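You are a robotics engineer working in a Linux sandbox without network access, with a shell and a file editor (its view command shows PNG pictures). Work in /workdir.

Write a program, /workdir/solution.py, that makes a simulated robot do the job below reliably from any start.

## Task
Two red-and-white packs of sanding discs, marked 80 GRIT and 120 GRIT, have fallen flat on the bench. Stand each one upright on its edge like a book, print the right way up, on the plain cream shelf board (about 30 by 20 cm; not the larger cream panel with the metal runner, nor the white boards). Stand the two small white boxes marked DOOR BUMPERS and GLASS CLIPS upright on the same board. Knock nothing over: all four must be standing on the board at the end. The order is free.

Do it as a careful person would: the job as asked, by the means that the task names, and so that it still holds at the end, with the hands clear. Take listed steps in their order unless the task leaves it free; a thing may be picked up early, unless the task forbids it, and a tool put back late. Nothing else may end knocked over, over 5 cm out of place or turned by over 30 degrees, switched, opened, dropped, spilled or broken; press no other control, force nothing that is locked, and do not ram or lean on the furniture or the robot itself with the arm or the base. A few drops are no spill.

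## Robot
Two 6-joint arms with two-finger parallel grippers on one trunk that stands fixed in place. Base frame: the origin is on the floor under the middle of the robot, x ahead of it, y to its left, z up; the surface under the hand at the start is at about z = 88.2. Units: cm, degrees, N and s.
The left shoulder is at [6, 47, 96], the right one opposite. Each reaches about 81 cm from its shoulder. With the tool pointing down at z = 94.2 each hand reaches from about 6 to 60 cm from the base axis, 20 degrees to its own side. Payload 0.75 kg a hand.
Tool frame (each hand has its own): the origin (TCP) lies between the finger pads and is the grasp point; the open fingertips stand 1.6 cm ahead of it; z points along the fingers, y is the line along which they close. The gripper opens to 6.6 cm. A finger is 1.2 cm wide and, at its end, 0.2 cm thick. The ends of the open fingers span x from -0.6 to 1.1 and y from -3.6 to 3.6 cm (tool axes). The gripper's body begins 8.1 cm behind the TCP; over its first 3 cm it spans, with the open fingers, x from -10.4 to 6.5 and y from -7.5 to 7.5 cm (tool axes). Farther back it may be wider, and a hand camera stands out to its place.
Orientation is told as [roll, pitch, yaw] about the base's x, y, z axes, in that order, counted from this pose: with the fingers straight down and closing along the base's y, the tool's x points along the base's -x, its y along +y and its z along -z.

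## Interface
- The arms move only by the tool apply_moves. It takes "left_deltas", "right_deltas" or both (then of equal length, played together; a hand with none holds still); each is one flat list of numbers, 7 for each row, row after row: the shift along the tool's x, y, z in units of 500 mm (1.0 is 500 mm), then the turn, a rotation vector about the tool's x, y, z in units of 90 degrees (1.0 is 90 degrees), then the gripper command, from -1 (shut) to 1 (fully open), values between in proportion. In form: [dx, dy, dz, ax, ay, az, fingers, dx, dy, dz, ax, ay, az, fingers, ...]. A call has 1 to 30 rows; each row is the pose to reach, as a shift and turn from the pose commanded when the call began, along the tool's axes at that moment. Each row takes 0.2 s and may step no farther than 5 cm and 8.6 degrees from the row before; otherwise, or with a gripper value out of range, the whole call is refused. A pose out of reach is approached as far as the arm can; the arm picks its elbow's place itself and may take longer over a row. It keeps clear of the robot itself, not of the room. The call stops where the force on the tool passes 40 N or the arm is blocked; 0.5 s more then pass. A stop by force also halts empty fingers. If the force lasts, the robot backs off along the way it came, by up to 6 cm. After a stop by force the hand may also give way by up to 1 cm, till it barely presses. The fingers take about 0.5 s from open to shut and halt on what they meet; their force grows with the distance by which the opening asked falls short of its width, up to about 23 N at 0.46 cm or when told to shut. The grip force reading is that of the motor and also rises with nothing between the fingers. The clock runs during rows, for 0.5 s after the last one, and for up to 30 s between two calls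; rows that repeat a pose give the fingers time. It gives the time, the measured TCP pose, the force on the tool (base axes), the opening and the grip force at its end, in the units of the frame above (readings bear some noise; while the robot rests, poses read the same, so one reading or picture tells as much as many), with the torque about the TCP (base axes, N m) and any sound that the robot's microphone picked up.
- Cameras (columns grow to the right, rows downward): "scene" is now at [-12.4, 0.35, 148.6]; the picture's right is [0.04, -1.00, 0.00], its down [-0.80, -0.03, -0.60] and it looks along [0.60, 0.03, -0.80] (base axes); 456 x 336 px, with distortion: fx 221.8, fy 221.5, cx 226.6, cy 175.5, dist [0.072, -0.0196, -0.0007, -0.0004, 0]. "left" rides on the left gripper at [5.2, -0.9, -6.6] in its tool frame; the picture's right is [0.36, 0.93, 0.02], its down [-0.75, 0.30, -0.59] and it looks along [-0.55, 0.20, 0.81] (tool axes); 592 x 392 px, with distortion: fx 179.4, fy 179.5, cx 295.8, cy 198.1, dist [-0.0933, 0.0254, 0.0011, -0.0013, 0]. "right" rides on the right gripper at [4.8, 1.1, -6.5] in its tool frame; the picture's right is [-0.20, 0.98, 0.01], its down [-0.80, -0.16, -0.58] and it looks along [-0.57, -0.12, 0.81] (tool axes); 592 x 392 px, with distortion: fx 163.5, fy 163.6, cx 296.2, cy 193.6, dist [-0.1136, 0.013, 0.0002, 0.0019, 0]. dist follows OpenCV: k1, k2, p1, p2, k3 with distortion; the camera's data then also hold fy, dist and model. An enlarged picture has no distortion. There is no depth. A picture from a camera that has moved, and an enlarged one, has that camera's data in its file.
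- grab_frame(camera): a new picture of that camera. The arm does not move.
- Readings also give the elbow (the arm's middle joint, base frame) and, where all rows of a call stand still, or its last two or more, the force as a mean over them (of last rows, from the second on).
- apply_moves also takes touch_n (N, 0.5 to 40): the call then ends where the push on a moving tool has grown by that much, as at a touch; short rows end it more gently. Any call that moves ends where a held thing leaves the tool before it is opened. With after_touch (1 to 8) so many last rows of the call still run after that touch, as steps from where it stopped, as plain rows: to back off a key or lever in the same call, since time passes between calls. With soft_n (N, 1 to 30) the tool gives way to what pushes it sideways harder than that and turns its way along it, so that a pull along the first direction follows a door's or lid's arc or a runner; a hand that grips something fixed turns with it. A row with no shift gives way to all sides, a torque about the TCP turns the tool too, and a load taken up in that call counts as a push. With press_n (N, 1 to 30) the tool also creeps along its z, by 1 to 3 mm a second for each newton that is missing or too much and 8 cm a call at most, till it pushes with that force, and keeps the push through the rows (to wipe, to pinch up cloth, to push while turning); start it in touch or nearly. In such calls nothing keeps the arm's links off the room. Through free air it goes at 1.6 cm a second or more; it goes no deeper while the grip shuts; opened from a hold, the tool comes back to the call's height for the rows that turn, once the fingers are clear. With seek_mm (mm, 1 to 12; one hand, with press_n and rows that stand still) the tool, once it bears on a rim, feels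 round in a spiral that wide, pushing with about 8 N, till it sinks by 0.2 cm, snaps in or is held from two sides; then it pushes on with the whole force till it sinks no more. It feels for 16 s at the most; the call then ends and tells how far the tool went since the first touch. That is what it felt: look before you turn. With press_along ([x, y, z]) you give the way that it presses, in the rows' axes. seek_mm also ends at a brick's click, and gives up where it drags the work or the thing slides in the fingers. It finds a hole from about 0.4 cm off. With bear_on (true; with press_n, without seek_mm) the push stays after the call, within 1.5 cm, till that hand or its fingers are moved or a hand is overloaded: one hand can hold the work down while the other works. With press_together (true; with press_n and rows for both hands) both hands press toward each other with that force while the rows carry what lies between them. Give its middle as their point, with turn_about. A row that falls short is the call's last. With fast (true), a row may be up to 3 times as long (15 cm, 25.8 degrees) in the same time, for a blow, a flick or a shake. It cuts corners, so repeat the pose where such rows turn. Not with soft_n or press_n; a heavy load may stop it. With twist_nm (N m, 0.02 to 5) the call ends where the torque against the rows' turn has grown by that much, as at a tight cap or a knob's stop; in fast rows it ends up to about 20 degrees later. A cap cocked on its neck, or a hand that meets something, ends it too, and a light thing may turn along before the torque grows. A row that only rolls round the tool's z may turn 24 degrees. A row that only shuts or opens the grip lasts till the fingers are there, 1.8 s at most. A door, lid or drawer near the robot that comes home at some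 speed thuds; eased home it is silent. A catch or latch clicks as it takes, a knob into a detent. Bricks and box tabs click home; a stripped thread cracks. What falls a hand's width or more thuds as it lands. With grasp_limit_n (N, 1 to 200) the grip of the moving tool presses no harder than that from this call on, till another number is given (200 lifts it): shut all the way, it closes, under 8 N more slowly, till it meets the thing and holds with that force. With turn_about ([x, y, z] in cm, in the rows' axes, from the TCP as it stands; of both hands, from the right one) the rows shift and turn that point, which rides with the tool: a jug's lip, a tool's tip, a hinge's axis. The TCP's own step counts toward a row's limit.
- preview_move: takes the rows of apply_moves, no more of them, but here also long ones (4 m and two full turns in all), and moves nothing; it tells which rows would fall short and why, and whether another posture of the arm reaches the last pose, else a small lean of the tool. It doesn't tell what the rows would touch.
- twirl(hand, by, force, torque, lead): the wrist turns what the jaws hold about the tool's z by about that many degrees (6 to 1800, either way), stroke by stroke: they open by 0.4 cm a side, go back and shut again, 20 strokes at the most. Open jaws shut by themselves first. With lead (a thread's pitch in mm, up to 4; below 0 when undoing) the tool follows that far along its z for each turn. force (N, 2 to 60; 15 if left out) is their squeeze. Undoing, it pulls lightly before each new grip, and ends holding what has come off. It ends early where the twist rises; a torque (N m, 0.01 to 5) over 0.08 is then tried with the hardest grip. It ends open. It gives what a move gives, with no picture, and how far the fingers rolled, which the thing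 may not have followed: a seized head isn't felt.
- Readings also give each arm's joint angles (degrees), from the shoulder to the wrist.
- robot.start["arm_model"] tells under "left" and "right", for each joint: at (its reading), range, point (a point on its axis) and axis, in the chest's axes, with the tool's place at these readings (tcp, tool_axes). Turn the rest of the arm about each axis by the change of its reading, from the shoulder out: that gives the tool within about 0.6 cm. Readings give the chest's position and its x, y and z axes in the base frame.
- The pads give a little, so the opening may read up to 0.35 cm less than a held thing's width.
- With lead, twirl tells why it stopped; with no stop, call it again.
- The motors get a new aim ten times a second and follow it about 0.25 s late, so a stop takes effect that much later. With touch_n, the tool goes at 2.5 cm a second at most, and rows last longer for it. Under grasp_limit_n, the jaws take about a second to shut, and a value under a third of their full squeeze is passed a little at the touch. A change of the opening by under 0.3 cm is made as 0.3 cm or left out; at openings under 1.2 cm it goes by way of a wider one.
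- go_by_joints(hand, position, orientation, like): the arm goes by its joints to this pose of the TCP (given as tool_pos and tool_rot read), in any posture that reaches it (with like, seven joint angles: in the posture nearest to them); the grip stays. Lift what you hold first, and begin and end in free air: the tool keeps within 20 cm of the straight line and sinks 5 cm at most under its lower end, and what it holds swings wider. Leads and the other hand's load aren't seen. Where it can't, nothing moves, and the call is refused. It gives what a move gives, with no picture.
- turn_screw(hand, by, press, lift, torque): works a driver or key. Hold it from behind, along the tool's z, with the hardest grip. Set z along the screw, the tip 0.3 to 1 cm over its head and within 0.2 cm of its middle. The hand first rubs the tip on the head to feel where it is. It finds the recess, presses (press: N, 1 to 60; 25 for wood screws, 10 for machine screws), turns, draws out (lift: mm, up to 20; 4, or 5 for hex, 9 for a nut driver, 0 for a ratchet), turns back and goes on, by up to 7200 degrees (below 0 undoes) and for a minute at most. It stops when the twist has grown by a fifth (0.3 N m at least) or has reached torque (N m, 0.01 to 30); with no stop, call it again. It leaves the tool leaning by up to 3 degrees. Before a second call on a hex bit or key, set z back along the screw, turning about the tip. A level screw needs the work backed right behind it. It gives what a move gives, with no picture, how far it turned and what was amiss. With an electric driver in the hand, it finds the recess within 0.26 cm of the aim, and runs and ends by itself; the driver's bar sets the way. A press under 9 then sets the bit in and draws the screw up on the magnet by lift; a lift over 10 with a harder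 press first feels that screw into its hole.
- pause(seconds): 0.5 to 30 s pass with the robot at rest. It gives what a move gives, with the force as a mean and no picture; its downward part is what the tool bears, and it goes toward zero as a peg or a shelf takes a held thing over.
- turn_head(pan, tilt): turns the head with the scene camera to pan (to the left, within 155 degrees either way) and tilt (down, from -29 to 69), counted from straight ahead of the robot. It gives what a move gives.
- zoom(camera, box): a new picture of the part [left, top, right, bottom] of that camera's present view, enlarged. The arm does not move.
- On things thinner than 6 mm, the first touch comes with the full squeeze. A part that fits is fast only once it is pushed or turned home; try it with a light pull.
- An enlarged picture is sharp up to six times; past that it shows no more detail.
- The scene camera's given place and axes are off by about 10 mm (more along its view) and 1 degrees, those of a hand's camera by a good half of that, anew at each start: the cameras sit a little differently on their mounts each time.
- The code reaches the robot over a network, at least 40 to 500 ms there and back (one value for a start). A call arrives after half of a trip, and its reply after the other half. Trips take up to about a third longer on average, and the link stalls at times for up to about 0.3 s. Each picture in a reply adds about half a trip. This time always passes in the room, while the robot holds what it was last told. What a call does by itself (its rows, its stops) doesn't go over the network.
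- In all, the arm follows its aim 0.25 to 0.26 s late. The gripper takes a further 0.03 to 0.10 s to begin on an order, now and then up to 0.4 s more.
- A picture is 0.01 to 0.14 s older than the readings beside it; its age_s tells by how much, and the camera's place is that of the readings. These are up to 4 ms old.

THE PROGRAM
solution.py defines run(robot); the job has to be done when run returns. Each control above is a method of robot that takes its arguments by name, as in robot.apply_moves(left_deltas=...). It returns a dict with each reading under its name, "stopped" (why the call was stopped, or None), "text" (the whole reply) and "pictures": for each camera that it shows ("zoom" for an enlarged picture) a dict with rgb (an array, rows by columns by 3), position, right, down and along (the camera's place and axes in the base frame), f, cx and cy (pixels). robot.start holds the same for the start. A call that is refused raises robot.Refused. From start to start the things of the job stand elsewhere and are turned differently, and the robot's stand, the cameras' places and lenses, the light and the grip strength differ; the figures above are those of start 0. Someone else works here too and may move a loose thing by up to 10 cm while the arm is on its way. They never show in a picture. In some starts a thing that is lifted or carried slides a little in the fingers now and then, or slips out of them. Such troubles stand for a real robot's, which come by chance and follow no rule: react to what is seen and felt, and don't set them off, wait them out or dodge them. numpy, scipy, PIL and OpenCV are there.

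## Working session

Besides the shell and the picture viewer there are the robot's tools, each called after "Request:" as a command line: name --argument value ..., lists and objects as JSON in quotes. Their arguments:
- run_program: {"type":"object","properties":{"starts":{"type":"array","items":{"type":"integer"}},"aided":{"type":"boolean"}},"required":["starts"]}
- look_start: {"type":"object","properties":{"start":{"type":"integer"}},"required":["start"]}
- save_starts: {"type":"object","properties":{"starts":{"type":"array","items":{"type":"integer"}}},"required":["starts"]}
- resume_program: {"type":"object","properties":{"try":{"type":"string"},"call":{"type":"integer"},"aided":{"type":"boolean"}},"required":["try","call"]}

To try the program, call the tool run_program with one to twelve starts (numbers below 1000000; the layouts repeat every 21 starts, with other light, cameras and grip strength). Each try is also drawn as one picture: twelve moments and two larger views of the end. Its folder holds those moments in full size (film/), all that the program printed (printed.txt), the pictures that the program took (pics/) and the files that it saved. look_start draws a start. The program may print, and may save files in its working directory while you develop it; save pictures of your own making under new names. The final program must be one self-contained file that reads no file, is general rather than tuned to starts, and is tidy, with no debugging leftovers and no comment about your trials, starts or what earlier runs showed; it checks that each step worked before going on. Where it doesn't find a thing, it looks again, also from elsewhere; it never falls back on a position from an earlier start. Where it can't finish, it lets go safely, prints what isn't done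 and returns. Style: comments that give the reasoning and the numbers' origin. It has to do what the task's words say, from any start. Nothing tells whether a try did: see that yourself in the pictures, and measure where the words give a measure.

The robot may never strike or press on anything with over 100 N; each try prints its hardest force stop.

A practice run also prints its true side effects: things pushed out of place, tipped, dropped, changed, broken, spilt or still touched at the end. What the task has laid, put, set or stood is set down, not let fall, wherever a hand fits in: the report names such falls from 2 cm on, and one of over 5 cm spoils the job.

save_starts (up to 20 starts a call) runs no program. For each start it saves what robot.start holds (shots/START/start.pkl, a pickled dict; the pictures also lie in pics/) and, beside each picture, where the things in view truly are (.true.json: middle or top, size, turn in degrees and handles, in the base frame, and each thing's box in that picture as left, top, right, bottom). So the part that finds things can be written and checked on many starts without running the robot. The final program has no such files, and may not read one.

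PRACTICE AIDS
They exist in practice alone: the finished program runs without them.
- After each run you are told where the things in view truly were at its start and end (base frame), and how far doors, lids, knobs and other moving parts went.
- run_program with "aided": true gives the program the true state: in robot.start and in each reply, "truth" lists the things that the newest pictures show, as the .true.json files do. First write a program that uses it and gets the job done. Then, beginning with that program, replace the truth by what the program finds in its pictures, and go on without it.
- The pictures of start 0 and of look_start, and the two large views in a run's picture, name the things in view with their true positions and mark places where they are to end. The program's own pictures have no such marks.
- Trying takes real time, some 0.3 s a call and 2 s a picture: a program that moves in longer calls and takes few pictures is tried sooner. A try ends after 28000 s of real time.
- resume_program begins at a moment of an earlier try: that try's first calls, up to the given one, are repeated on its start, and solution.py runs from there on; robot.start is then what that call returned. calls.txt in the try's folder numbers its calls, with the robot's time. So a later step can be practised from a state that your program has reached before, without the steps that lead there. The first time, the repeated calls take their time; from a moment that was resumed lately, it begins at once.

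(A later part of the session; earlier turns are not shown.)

Request:
run_program --starts '[1,2,5,8,9,11]' --aided true

```text
start 1: the program ran to its end; ended at 302 s after 201 calls; force stops 0; side effects: none; picture: runs/012_start1/film.png
truly, at the start (base frame, cm): sanding disc pack middle [33.2, 23.6, 90.3], turned -96.0 degrees; adjustable shelf middle [39.5, -3.4, 89.6], turned 90.0 degrees; sanding disc pack middle [27.6, -30.1, 90.3], turned -96.0 degrees; hardware kit box middle [63.9, 17.3, 93.8], turned -27.0 degrees; hardware kit box middle [44.6, -29.9, 93.8], turned 135.0 degrees; hinge mounting plate middle [66.0, -4.9, 90.8], slid to -0.0 (shut 0.0, open 1.2); impact driver middle [66.9, -46.8, 102.3], turned 4.0 degrees
truly, at the end (base frame, cm): sanding disc pack middle [39.4, 7.6, 97.4], turned 180.0 degrees; adjustable shelf middle [39.5, -3.4, 89.6], turned 90.0 degrees; sanding disc pack middle [40.1, -14.5, 97.4], turned 180.0 degrees; hardware kit box middle [44.2, -3.3, 95.6], turned -90.0 degrees; hardware kit box middle [34.0, -3.7, 95.6], turned 89.0 degrees; impact driver direction switch middle [62.3, -47.1, 111.8], turned to -25.0 degrees (shut -25.0, open 25.0); cabinet knob middle [48.7, -64.9, 90.1], turned -132.0 degrees; carpenter pencil middle [43.0, 71.7, 89.1], turned -128.0 degrees; impact driver middle [66.9, -46.8, 102.3], turned 4.0 degrees; cabinet knob middle [56.5, -55.7, 90.1], turned -143.0 degrees; bar pull middle [52.1, 71.1, 89.3], turned -102.0 degrees; slab drawer front middle [29.8, -82.6, 89.7], turned -100.0 degrees; cordless drill middle [75.2, 47.0, 102.3], turned -10.0 degrees; battery pack middle [64.9, -46.9, 91.2], turned 4.0 degrees; battery pack middle [64.4, -64.6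, 91.2], turned -4.0 degrees
truly, parts that move: hinge mounting plate slides from 0 (shut) to 12 (open) mm: -0 at the start, -0 to -0 on the way, -0 at the end; impact driver direction switch turns from -25 (shut) to 25 (open) degrees: -25 at the start, -25 to -25 on the way, -25 at the end; cordless drill direction switch turns from -25 (shut) to 25 (open) degrees: -25 at the start, -25 to -25 on the way, -25 at the end; impact driver trigger slides from 0 (shut) to 8 (open) mm: -0 at the start, -0 to -0 on the way, -0 at the end; toggle clamp lever turns from 0 (shut) to 80 (open) degrees: 80 at the start, 80 to 80 on the way, 80 at the end; drawer runner rail slides from 0 (shut) to 12 (open) mm: -0 at the start, -0 to -0 on the way, -0 at the end; front hinge plate screw slides from 0 (shut) to 12 (open) mm: 0 at the start, 0 to 0 on the way, 0 at the end; back hinge plate screw slides from 0 (shut) to 12 (open) mm: 0 at the start, 0 to 0 on the way, 0 at the end
Done: both packs and both boxes stand upright on the board.

start 2: the program ran to its end; ended at 455 s after 323 calls; force stops 0; side effects: none; picture: runs/012_start2/film.png
truly, at the start (base frame, cm): sanding disc pack middle [36.6, 20.0, 89.5], turned -89.0 degrees; adjustable shelf middle [51.8, -9.9, 89.0], turned -86.0 degrees; sanding disc pack middle [41.6, -34.6, 89.5], turned -84.0 degrees; hardware kit box middle [56.9, -33.8, 93.6], turned -155.0 degrees; hardware kit box middle [69.5, 13.5, 93.6], turned 13.0 degrees
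truly, at the end (base frame, cm): sanding disc pack middle [44.5, -3.3, 96.4], turned -86.0 degrees; adjustable shelf middle [51.8, -9.9, 89.0], turned -86.0 degrees; sanding disc pack middle [52.5, -20.8, 96.4], turned 4.0 degrees; hardware kit box middle [54.0, -12.2, 95.4], turned -176.0 degrees; hardware kit box middle [69.5, 13.5, 93.6], turned 13.0 degrees; cordless drill direction switch middle [64.3, 50.5, 111.2], turned to -25.0 degrees (shut -25.0, open 25.0); carpenter pencil middle [32.3, 72.0, 88.4], turned 96.0 degrees; bar pull middle [38.3, 72.7, 88.6], turned -84.0 degrees; cordless drill middle [71.4, 50.8, 101.7], turned 2.0 degrees; cordless drill trigger middle [68.5, 50.7, 102.9], slid to -0.0 (shut 0.0, open 0.8); battery pack middle [66.9, 50.6, 90.6], turned 2.0 degrees; battery pack middle [60.1, 85.0, 103.1], turned -164.0 degrees; cabinet knob middle [65.6, -61.5, 89.5], turned -131.0 degrees
truly, parts that move: cordless drill direction switch turns from -25 (shut) to 25 (open) degrees: -25 at the start, -25 to -25 on the way, -25 at the end; hinge mounting plate slides from 0 (shut) to 12 (open) mm: -0 at the start, -0 to -0 on the way, -0 at the end; toggle clamp lever turns from 0 (shut) to 80 (open) degrees: 80 at the start, 80 to 80 on the way, 80 at the end; drawer runner rail slides from 0 (shut) to 12 (open) mm: -0 at the start, -0 to -0 on the way, -0 at the end; back hinge plate screw slides from 0 (shut) to 12 (open) mm: 0 at the start, 0 to 0 on the way, 0 at the end; cordless drill trigger slides from 0 (shut) to 8 (open) mm: -0 at the start, -0 to -0 on the way, -0 at the end; left runner screw slides from 0 (shut) to 12 (open) mm: 12 at the start, 12 to 12 on the way, 12 at the end; impact driver direction switch turns from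 -25 (shut) to 25 (open) degrees: -25 at the start, -25 to -25 on the way, -25 at the end
Trouble with a small box: it has been moved. Looking again.
Trouble with a small box: it has been moved. Looking again.
Trouble with a small box: it has been moved. Looking again.
Trouble with a small box: it has been moved. Looking again.
Trouble with a small box: it has been moved. Looking again.
Trouble with a small box: it has been moved. Looking again.
Trouble with a small box: it has been moved. Looking again.
Trouble with a small box: it has been moved. Looking again.
Trouble with a small box: it has been moved. Looking again.
Trouble with a small box: it has been moved. Looking again.
Trouble with a small box: it has been moved. Looking again.
Trouble with a small box: it has been moved. Looking again.
Not done: a small box is not standing on the board.

start 5: the program ran to its end; ended at 354 s after 265 calls; force stops 0; side effects: none; picture: runs/012_start5/film.png
truly, at the start (base frame, cm): sanding disc pack middle [34.1, 33.1, 88.7], turned -95.0 degrees; adjustable shelf middle [42.4, 4.7, 88.0], turned -89.0 degrees; sanding disc pack middle [29.6, -20.7, 88.7], turned -95.0 degrees; hardware kit box middle [51.1, -30.0, 92.5], turned 161.0 degrees; hardware kit box middle [67.4, 24.9, 92.5], turned 41.0 degrees
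truly, at the end (base frame, cm): 
truly, parts that move: hinge mounting plate slides from 0 (shut) to 12 (open) mm: -0 at the start, -0 to -0 on the way, -0 at the end; toggle clamp lever turns from 0 (shut) to 80 (open) degrees: 80 at the start, 80 to 80 on the way, 80 at the end; impact driver direction switch turns from -25 (shut) to 25 (open) degrees: -25 at the start, -25 to -25 on the way, -25 at the end; cordless drill direction switch turns from -25 (shut) to 25 (open) degrees: -25 at the start, -25 to -25 on the way, -25 at the end; drawer runner rail slides from 0 (shut) to 12 (open) mm: -0 at the start, -0 to -0 on the way, -0 at the end; cordless drill trigger slides from 0 (shut) to 8 (open) mm: -0 at the start, -0 to -0 on the way, -0 at the end; front hinge plate screw slides from 0 (shut) to 12 (open) mm: 0 at the start, 0 to 0 on the way, 0 at the end; back hinge plate screw slides from 0 (shut) to 12 (open) mm: 0 at the start, 0 to 0 on the way, 0 at the end
Trouble with a small box: it has been moved. Looking again.
Trouble with a small box: it has been moved. Looking again.
Trouble with a small box: it has been moved. Looking again.
Trouble with a small box: it has been moved. Looking again.
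Trouble with a small box: there is no way to bring it onto the board. Looking again.
Trouble with a small box: there is no way to bring it onto the board. Looking again.
Trouble with a small box: there is no way to bring it onto the board. Looking again.
Trouble with a small box: there is no way to bring it onto the board. Looking again.
Trouble with a small box: there is no way to bring it onto the board. Looking again.
Trouble with a small box: there is no way to bring it onto the board. Looking again.
Trouble with a small box: there is no way to bring it onto the board. Looking again.
Not done: a small box is not standing on the board.

start 8: the program ran to its end; ended at 371 s after 246 calls; force stops 0; side effects: none; picture: runs/012_start8/film.png
truly, at the start (base frame, cm): sanding disc pack middle [36.3, 27.5, 90.6], turned -80.0 degrees; adjustable shelf middle [41.2, -7.1, 89.9], turned 1.0 degrees; sanding disc pack middle [31.2, -26.6, 90.6], turned -94.0 degrees; hardware kit box middle [55.9, 24.8, 94.5], turned 56.0 degrees; hardware kit box middle [45.6, -28.3, 94.5], turned -71.0 degrees
truly, at the end (base frame, cm): sanding disc pack middle [30.6, -7.5, 98.0], turned 91.0 degrees; adjustable shelf middle [41.2, -7.1, 89.9], turned 1.0 degrees; sanding disc pack middle [38.8, -7.1, 98.0], turned 92.0 degrees; hardware kit box middle [55.9, 24.8, 94.5], turned 56.0 degrees; hardware kit box middle [48.2, -11.4, 96.3], turned 1.0 degrees; cabinet knob middle [52.1, -54.8, 90.4], turned -53.0 degrees; slab drawer front middle [36.6, -77.7, 89.9], turned -76.0 degrees; impact driver direction switch middle [66.0, -41.9, 112.0], turned to -25.0 degrees (shut -25.0, open 25.0); cordless drill direction switch middle [68.9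, 53.5, 112.0], turned to -25.0 degrees (shut -25.0, open 25.0); cabinet knob middle [56.8, -64.8, 90.4], turned -100.0 degrees; carpenter pencil middle [41.3, 80.4, 89.3], turned -94.0 degrees; impact driver middle [70.5, -41.5, 102.6], turned 6.0 degrees; bar pull middle [47.3, 80.0, 89.5], turned -94.0 degrees; cordless drill middle [75.9, 52.5, 102.6], turned -8.0 degrees; battery pack middle [68.6, -59.0, 91.5], turned 24.0 degrees
truly, parts that move: cordless drill direction switch turns from -25 (shut) to 25 (open) degrees: -25 at the start, -25 to -25 on the way, -25 at the end; impact driver direction switch turns from -25 (shut) to 25 (open) degrees: -25 at the start, -25 to -25 on the way, -25 at the end; cordless drill trigger slides from 0 (shut) to 8 (open) mm: -0 at the start, -0 to -0 on the way, -0 at the end; hinge mounting plate slides from 0 (shut) to 12 (open) mm: -0 at the start, -0 to -0 on the way, -0 at the end; toggle clamp lever turns from 0 (shut) to 80 (open) degrees: 80 at the start, 80 to 80 on the way, 80 at the end; drawer runner rail slides from 0 (shut) to 12 (open) mm: -0 at the start, -0 to -0 on the way, -0 at the end; right runner screw slides from 0 (shut) to 12 (open) mm: 0 at the start, 0 to 0 on the way, 0 at the end; back hinge plate screw slides from 0 (shut) to 12 (open) mm: 0 at the start, 0 to 0 on the way, 0 at the end
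Trouble with a small box: the hand's camera doesn't see it. Looking again.
Trouble with a small box: the hand's camera doesn't see it. Looking again.
Trouble with a small box: the hand's camera doesn't see it. Looking again.
Trouble with a small box: the hand's camera doesn't see it. Looking again.
Trouble with a small box: there is no way to bring it onto the board. Looking again.
Trouble with a small box: there is no way to bring it onto the board. Looking again.
Trouble with a small box: there is no way to bring it onto the board. Looking again.
Trouble with a small box: there is no way to bring it onto the board. Looking again.
Trouble with a small box: there is no way to bring it onto the board. Looking again.
Trouble with a small box: there is no way to bring it onto the board. Looking again.
Trouble with a small box: there is no way to bring it onto the board. Looking again.
Trouble with a small box: there is no way to bring it onto the board. Looking again.
Not done: a small box is not standing on the board.

start 9: the program ran to its end; ended at 867 s after 514 calls; force stops 12, the hardest at 53 N; side effects: none; picture: runs/012_start9/film.png
truly, at the start (base frame, cm): sanding disc pack middle [33.4, 32.9, 88.7], turned -88.0 degrees; adjustable shelf middle [40.0, 3.0, 88.1], turned -93.0 degrees; sanding disc pack middle [35.0, -21.1, 88.7], turned -88.0 degrees; hardware kit box middle [63.0, 21.7, 92.4], turned -128.0 degrees; hardware kit box middle [54.0, -28.2, 92.4], turned -116.0 degrees; hinge mounting plate middle [67.0, -0.2, 89.4], slid to -0.0 (shut 0.0, open 1.2)
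truly, at the end (base frame, cm): sanding disc pack middle [33.4, 32.9, 88.7], turned -88.0 degrees; adjustable shelf middle [40.0, 3.0, 88.1], turned -93.0 degrees; sanding disc pack middle [40.8, -8.1, 95.9], turned 178.0 degrees; hardware kit box middle [65.5, 19.8, 92.4], turned -156.0 degrees; hardware kit box middle [34.9, 3.3, 94.2], turned -93.0 degrees; cordless drill direction switch middle [64.8, 62.0, 110.3], turned to -25.0 degrees (shut -25.0, open 25.0); slab drawer front middle [48.4, -68.7, 88.2], turned -123.0 degrees; cordless drill middle [71.9, 61.7, 100.9], turned -2.0 degrees; cabinet knob middle [59.3, -43.4, 88.7], turned -130.0 degrees; carpenter pencil middle [34.6, 86.0, 87.6], turned -88.0 degrees; bar pull middle [40.6, 86.1, 87.8], turned -88.0 degrees
truly, parts that move: hinge mounting plate slides from 0 (shut) to 12 (open) mm: -0 at the start, -0 to -0 on the way, -0 at the end; cordless drill direction switch turns from -25 (shut) to 25 (open) degrees: -25 at the start, -25 to -25 on the way, -25 at the end; cordless drill trigger slides from 0 (shut) to 8 (open) mm: -0 at the start, -0 to -0 on the way, -0 at the end; toggle clamp lever turns from 0 (shut) to 80 (open) degrees: 80 at the start, 80 to 80 on the way, 80 at the end; left runner screw slides from 0 (shut) to 12 (open) mm: 12 at the start, 12 to 12 on the way, 12 at the end; drawer runner rail slides from 0 (shut) to 12 (open) mm: -0 at the start, -0 to -0 on the way, -0 at the end; front hinge plate screw slides from 0 (shut) to 12 (open) mm: 0 at the start, 0 to 0 on the way, 0 at the end; back hinge plate screw slides from 0 (shut) to 12 (open) mm: 0 at the start, 0 to 0 on the way, 0 at the end
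 sanding discs: stopped in row 4 (left hand): the force on the tool passed its limit at 49 N (the readings are from after the stop); the commanded pose is now the measured one. Looking again.
Trouble with a small box: it has been moved. Looking again.
Trouble with a small box: it has been moved. Looking again.
Trouble with a small box: it has been moved. Looking again.
Trouble with a small box: it has been moved. Looking again.
Trouble with a pack of sanding discs: stopped in row 3 (left hand): the force on the tool passed its limit at 53 N (the readings are from after the stop); the commanded pose is now the measured one. Looking again.
Trouble with a pack of sanding discs: stopped in row 3 (left hand): the force on the tool passed its limit at 47 N (the readings are from after the stop); the commanded pose is now the measured one. Looking again.
Trouble with a pack of sanding discs: stopped in row 3 (left hand): the force on the tool passed its limit at 48 N (the readings are from after the stop); the commanded pose is now the measured one. Looking again.
Trouble with a pack of sanding discs: stopped in row 3 (left hand): the force on the tool passed its limit at 42 N (the readings are from after the stop); the commanded pose is now the measured one. Looking again.
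Trouble with a small box: it has been moved. Looking again.
Trouble with a small box: it has been moved. Looking again.
Trouble with a small box: it has been moved. Looking again.
Trouble with a small box: it has been moved. Looking again.
Trouble with a pack of sanding discs: stopped in row 3 (left hand): the force on the tool passed its limit at 41 N (the readings are from after the stop); the commanded pose is now the measured one. Looking again.
Trouble with a pack of sanding discs: stopped in row 3 (left hand): the force on the tool passed its limit at 41 N (the readings are from after the stop); the commanded pose is now the measured one. Looking again.
Trouble with a pack of sanding discs: stopped in row 3 (left hand): the force on the tool passed its limit at 52 N (the readings are from after the stop); the commanded pose is now the measured one. Looking again.
Trouble with a pack of sanding discs: stopped in row 3 (left hand): the force on the tool passed its limit at 41 N (the readings are from after the stop); the commanded pose is now the measured one. Looking again.
Not done: a pack of sanding discs is not standing on the board.
Not done: a small box is not standing on the board.

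start 11: the program ran to its end; ended at 563 s after 416 calls; force stops 27, the hardest at 40 N; side effects: kit box was dropped, not set down; hardware kit box was let fall 6 cm into its place; picture: runs/012_start11/film.png
truly, at the start (base frame, cm): sanding disc pack middle [29.0, 15.2, 88.9], turned -93.0 degrees; adjustable shelf middle [35.1, -13.4, 88.4], turned 87.0 degrees; sanding disc pack middle [29.7, -41.2, 88.9], turned -120.0 degrees; hardware kit box middle [45.5, -36.0, 92.8], turned -92.0 degrees; hardware kit box middle [61.8, 2.7, 92.8], turned -87.0 degrees; impact driver direction switch middle [61.4, -53.1, 110.5], turned to -25.0 degrees (shut -25.0, open 25.0); impact driver middle [65.9, -52.5, 101.1], turned 7.0 degrees; hinge mounting plate middle [56.9, -17.8, 89.6], slid to -0.0 (shut 0.0, open 1.2); impact driver trigger middle [65.6, -52.6, 102.2], slid to -0.0 (shut 0.0, open 0.8); cabinet side panel middle [65.0, -22.5, 88.4], turned -89.0 degrees; cabinet knob middle [51.0, -61.9, 88.8], turned -39.0 degrees; battery pack middle [64.0, -52.7, 90.0], turned 7.0 degrees; drawer runner rail middle [72.2, -22.4, 89.5], slid to -0.0 (shut 0.0, open 1.2); cabinet knob middle [54.8, -67.3, 88.8], turned -36.0 degrees
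truly, at the end (base frame, cm): sanding disc pack middle [36.0, -2.6, 96.3], turned 177.0 degrees; adjustable shelf middle [35.1, -13.4, 88.4], turned 88.0 degrees; sanding disc pack middle [33.1, -23.6, 96.3], turned 177.0 degrees; hardware kit box middle [29.9, -13.3, 94.6], turned -93.0 degrees; hardware kit box middle [66.3, 0.8, 92.8], turned -143.0 degrees; impact driver direction switch middle [61.4, -53.1, 110.5], turned to -25.0 degrees (shut -25.0, open 25.0); carpenter pencil middle [34.4, 68.8, 87.8], turned 87.0 degrees; bar pull middle [40.4, 68.5, 88.0], turned -93.0 degrees; cordless drill direction switch middle [62.5, 42.4, 110.5], turned to -25.0 degrees (shut -25.0, open 25.0); impact driver middle [65.9, -52.5, 101.1], turned 7.0 degrees; cabinet knob middle [51.0, -61.9, 88.8], turned -39.0 degrees; cordless drill middle [69.5, 41.5, 101.1], turned -7.0 degrees; cabinet knob middle [54.8, -67.3, 88.8], turned -36.0 degrees; cordless drill trigger middle [66.6, 41.9, 102.2], slid to -0.0 (shut 0.0, open 0.8); battery pack middle [64.0, -52.7, 90.0], turned 7.0 degrees; battery pack middle [63.9, 77.1, 102.5], turned -173.0 degrees
truly, parts that move: impact driver direction switch turns from -25 (shut) to 25 (open) degrees: -25 at the start, -25 to -25 on the way, -25 at the end; hinge mounting plate slides from 0 (shut) to 12 (open) mm: -0 at the start, -0 to -0 on the way, -0 at the end; impact driver trigger slides from 0 (shut) to 8 (open) mm: -0 at the start, -0 to -0 on the way, -0 at the end; drawer runner rail slides from 0 (shut) to 12 (open) mm: -0 at the start, -0 to -0 on the way, -0 at the end; cordless drill direction switch turns from -25 (shut) to 25 (open) degrees: -25 at the start, -25 to -25 on the way, -25 at the end; cordless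 drill trigger slides from 0 (shut) to 8 (open) mm: -0 at the start, -0 to -0 on the way, -0 at the end; toggle clamp lever turns from 0 (shut) to 80 (open) degrees: 80 at the start, 80 to 80 on the way, 80 at the end; front hinge plate screw slides from 0 (shut) to 12 (open) mm: 0 at the start, 0 to 0 on the way, 0 at the end
Trouble with a small box: stopped in row 6 (left hand): the force on the tool passed its limit at 40 N (the readings are from after the stop); the commanded pose is now the measured one. Looking again.
Trouble with a small box: it doesn't stay put in the fingers. Looking again.
Trouble with a small box: stopped in row 4 (right hand): the force on the tool passed its limit at 40 N (the readings are from after the stop); the commanded pose is now the measured one. Looking again.
Trouble with a small box: stopped in row 3 (right hand): the force on the tool passed its limit at 40 N (the readings are from after the stop); the commanded pose is now the measured one. Looking again.
Trouble with a small box: there is no way to bring it onto the board. Looking again.
Trouble with a small box: there is no way to bring it onto the board. Looking again.
Trouble with a small box: there is no way to bring it onto the board. Looking again.
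Trouble with a small box: there is no way to bring it onto the board. Looking again.
Trouble with a small box: there is no way to bring it onto the board. Looking again.
Trouble with a small box: there is no way to bring it onto the board. Looking again.
Trouble with a small box: there is no way to bring it onto the board. Looking again.
Trouble with a small box: there is no way to bring it onto the board. Looking again.
Not done: a small box is not standing on the board.
```

```bash
cd /workdir && python3 dev/brief.py runs/012_start{1,2,5,8,9,11} | cut -c1-1300; grep -h "fit_near" runs/012_start2/log.txt | head -3;  grep -h "fit_near" runs/012_start8/log.txt | head -2
```

```text
== 012_start1 | small:l,-42,c0.9@12 | small:r,-7,c0.0@52 slide@92 | pack:l,-14,c1.7@109 slide@148 | pack:r,0,c1.6@165 real 368 cpu 22
    Done: both packs and both boxes stand upright on the board.
== 012_start2 | small:l,-70,c4.3@12 low:scene small look_at/sight 0.00@15 low:hand small sight/g 0.00@17 low:scene small look_at/sight 0.00@18 !sight it has been moved@18 | small:l,-70,c4.7@25 low:scene small look_at/sight 0.00@28 low:hand small sight/g 0.00@30 low:scene small look_at/sight 0.00@31 !sight it has been moved@31 | small:l,-70,c4.4@38 low:scene small look_at/sight 0.00@41 low:hand small sight/g 0.00@43 low:scene small look_at/sight 0.00@44 !sight it has been moved@44 | small:l,-70,c4.4@51 low:scene small look_at/sight 0.00@54 low:hand small sight/g 0.00@56 low:scene small look_at/sight 0.00@57 !sight it has been moved@57 | small:r,-28,c0.4@64 slide@103 | pack:r,28,c2.4@121 slide@162 | pack:r,-28,c2.8@182 held[0.98, -1.14, -0.38, 0.7, 0.0, -0.3, 0.4]@198 replan held[0.98, 0.08, 0.42, -1.14, -0.4, -0.1, 0.4]@203 replan | small:l,-63,c7.0@225 low:scene small look_at/sight 0.00@228 low:hand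 small sight/g 0.00@230 low:scene small look_at/sight 0.00@231 !sight it has been moved@231 | small:l,-70,c6.4@238 low:scene small look_at/sight 0.00@241 low:hand small sight/g 0.00@243 low:scene small look_at/sight 0.00@244 !sight it has been moved@244 | small:l,-63,c8.4@251 low:hand small sight/g 0.00@253 low:scene small look_at/sight 0.00@254 !sight it has been moved@254 | small:l,-
    Not done: a small box is not standing on the board.
== 012_start5 | small:l,56,c3.6@12 low:scene small look_at/sight 0.00@15 !sight it has been moved@15 | small:l,56,c3.6@22 low:scene small look_at/sight 0.00@25 !sight it has been moved@25 | small:l,56,c3.6@32 low:scene small look_at/sight 0.00@35 !sight it has been moved@35 | small:l,56,c3.6@42 low:scene small look_at/sight 0.00@45 !sight it has been moved@45 | small:r,-28,c0.4@52 slide@93 | pack:l,-14,c2.3@110 slide@152 | pack:r,-21,c2.5@170 held[0.9, -1.36, 0.44, 1.8, -0.4, -1.8, -0.6]@192 replan low:scene pack look_at/follow 0.70@211 push@213 !plan_placing there is no way to bring it onto the board@230 low:scene pack look_at/follow 0.74@233 !plan_placing there is no way to bring it onto the board@235 !plan_placing there is no way to bring it onto the board@240 !plan_placing there is no way to bring it onto the board@245 !plan_placing there is no way to bring it onto the board@250 !plan_placing there is no way to bring it onto the board@255 low:scene pack look_at/follow 0.74@258 !plan_placing there is no way to bring it onto the board@260 low:scene pack look_at/follow 0.74@263 real 464 cpu 61
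    Not done: a small box is not standing on the board.
== 012_start8 | small:l,63,c2.2@12 low:hand small sight/g 0.00@14 !come_before the hand's camera doesn't see it@15 | small:l,63,c2.2@22 low:hand small sight/g 0.00@24 !come_before the hand's camera doesn't see it@25 | small:l,63,c2.2@32 low:hand small sight/g 0.00@34 !come_before the hand's camera doesn't see it@35 | small:l,63,c2.2@42 low:hand small sight/g 0.00@44 !come_before the hand's camera doesn't see it@45 | small:r,21,c0.2@52 held[0.98, 1.02, -0.24, -0.64, 0.8, 0.4, 0.0]@68 replan held[0.0, -0.04, 0.1, -0.02, -0.1, -0.0, -0.2]@78 slide@98 | pack:l,-35,c2.2@115 slide@153 | pack:r,14,c1.2@170 !plan_placing there is no way to bring it onto the board@206 !plan_placing there is no way to bring it onto the board@211 !plan_placing there is no way to bring it onto the board@216 !plan_placing there is no way to bring it onto the board@221 !plan_placing there is no way to bring it onto the board@226 !plan_placing there is no way to bring it onto the board@231 !plan_placing there is no way to bring it onto the board@236 !plan_placing there is no way to bring it onto the board@241 real 472 cpu 55
    Not done: a small box is not standing on the board.
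== 012_start9 push@12 low:scene small look_at/follow 0.00@30 | small:l,56,c1.7@34 low:scene small look_at/sight 0.00@37 low:hand small sight/g 0.00@39 low:scene small look_at/sight 0.00@40 !sight it has been moved@40 | small:l,56,c1.7@47 low:hand small sight/g 0.00@52 low:scene small look_at/sight 0.00@53 !sight it has been moved@53 | small:l,56,c1.7@60 low:scene small look_at/sight 0.00@63 low:hand small sight/g 0.00@65 low:scene small look_at/sight 0.00@66 !sight it has been moved@66 | small:r,21,c0.2@73 | pack:r,-14,c2.6@115 held[0.93, -1.26, 0.2, 1.3, 0.3, -0.5, -0.3]@132 replan | pack:l,-14,c1.5@154 # 166 apply_moves stopped in row 3 (left hand): the force on the tool passed its limit at 48 N (the readings are from after the stop); the commanded p !play stopped in row 3 (left hand): the force on the tool passed its li@166 low:scene pack look_at/follow 0.73@174 | pack:l,-21,c1.4@176 # 187 apply_moves stopped in row 3 (left hand): the force on the tool passed its limit at 40 N (the readings are from after the stop); the commanded p !play stopped in row 3 (left hand): the force on the tool passed its li@187 low:scene pack look_at/follow 0.71@195 | pack:l,-14,c1.4@197 # 208 apply_moves stopped in row 4 (left hand): the force on the tool passed its limit at 49 N (the readings are
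    Not done: a small box is not standing on the board.
== 012_start11 push@12 # 23 apply_moves stopped in row 6 (left hand): the force on the tool passed its limit at 40 N (the readings are from after the stop); the commanded po !play stopped in row 6 (left hand): the force on the tool passed its li@23 low:scene small look_at/follow 0.00@30 | small:r,-70,c8.3@35 low:hand small sight/g 0.00@41 # 50 apply_moves stopped in row 15 (right hand): the force on the tool passed its limit at 40 N (the readings are from after the stop); the commanded  !play stopped in row 15 (right hand): the force on the tool passed its @50 replan # 55 apply_moves stopped in row 2 (right hand): the force on the tool passed its limit at 40 N (the readings are from after the stop); the commanded p !play stopped in row 2 (right hand): the force on the tool passed its l@55 replan # 60 apply_moves stopped in row 3 (right hand): the force on the tool passed its limit at 40 N (the readings are from after the stop); the commanded p !play stopped in row 3 (right hand): the force on the tool passed its l@60 replan # 65 apply_moves stopped in row 3 (right hand): the force on the tool passed its limit at 40 N (the readings are from after the stop); the commanded p !play stopped in row 3 (right hand): the force on the tool passed its l@65 replan # 69 apply_moves stopped in
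    Not done: a small box is not standing on the board.
[14]   fit_near hand small sight/g support 0.98 [-0.31 -1.42  1.34] [ 2.2 -1.7 -1.6]
[15]   fit_near scene small look_at/sight support 0.00 [ 0.  0. -0.] [-0. -0.  0.]
[17]   fit_near hand small sight/g support 0.00 [-0.31 -0.04  0.03] [-0.   0.6  0.2]
[14]   fit_near hand small sight/g support 0.00 [-1.13 -0.32  0.78] [-0.6  2.4  0.1]
[15]   fit_near scene small look_at/sight support 0.82 [ 0.07 -0.02  0.  ] [-0. -0.  1.]
```

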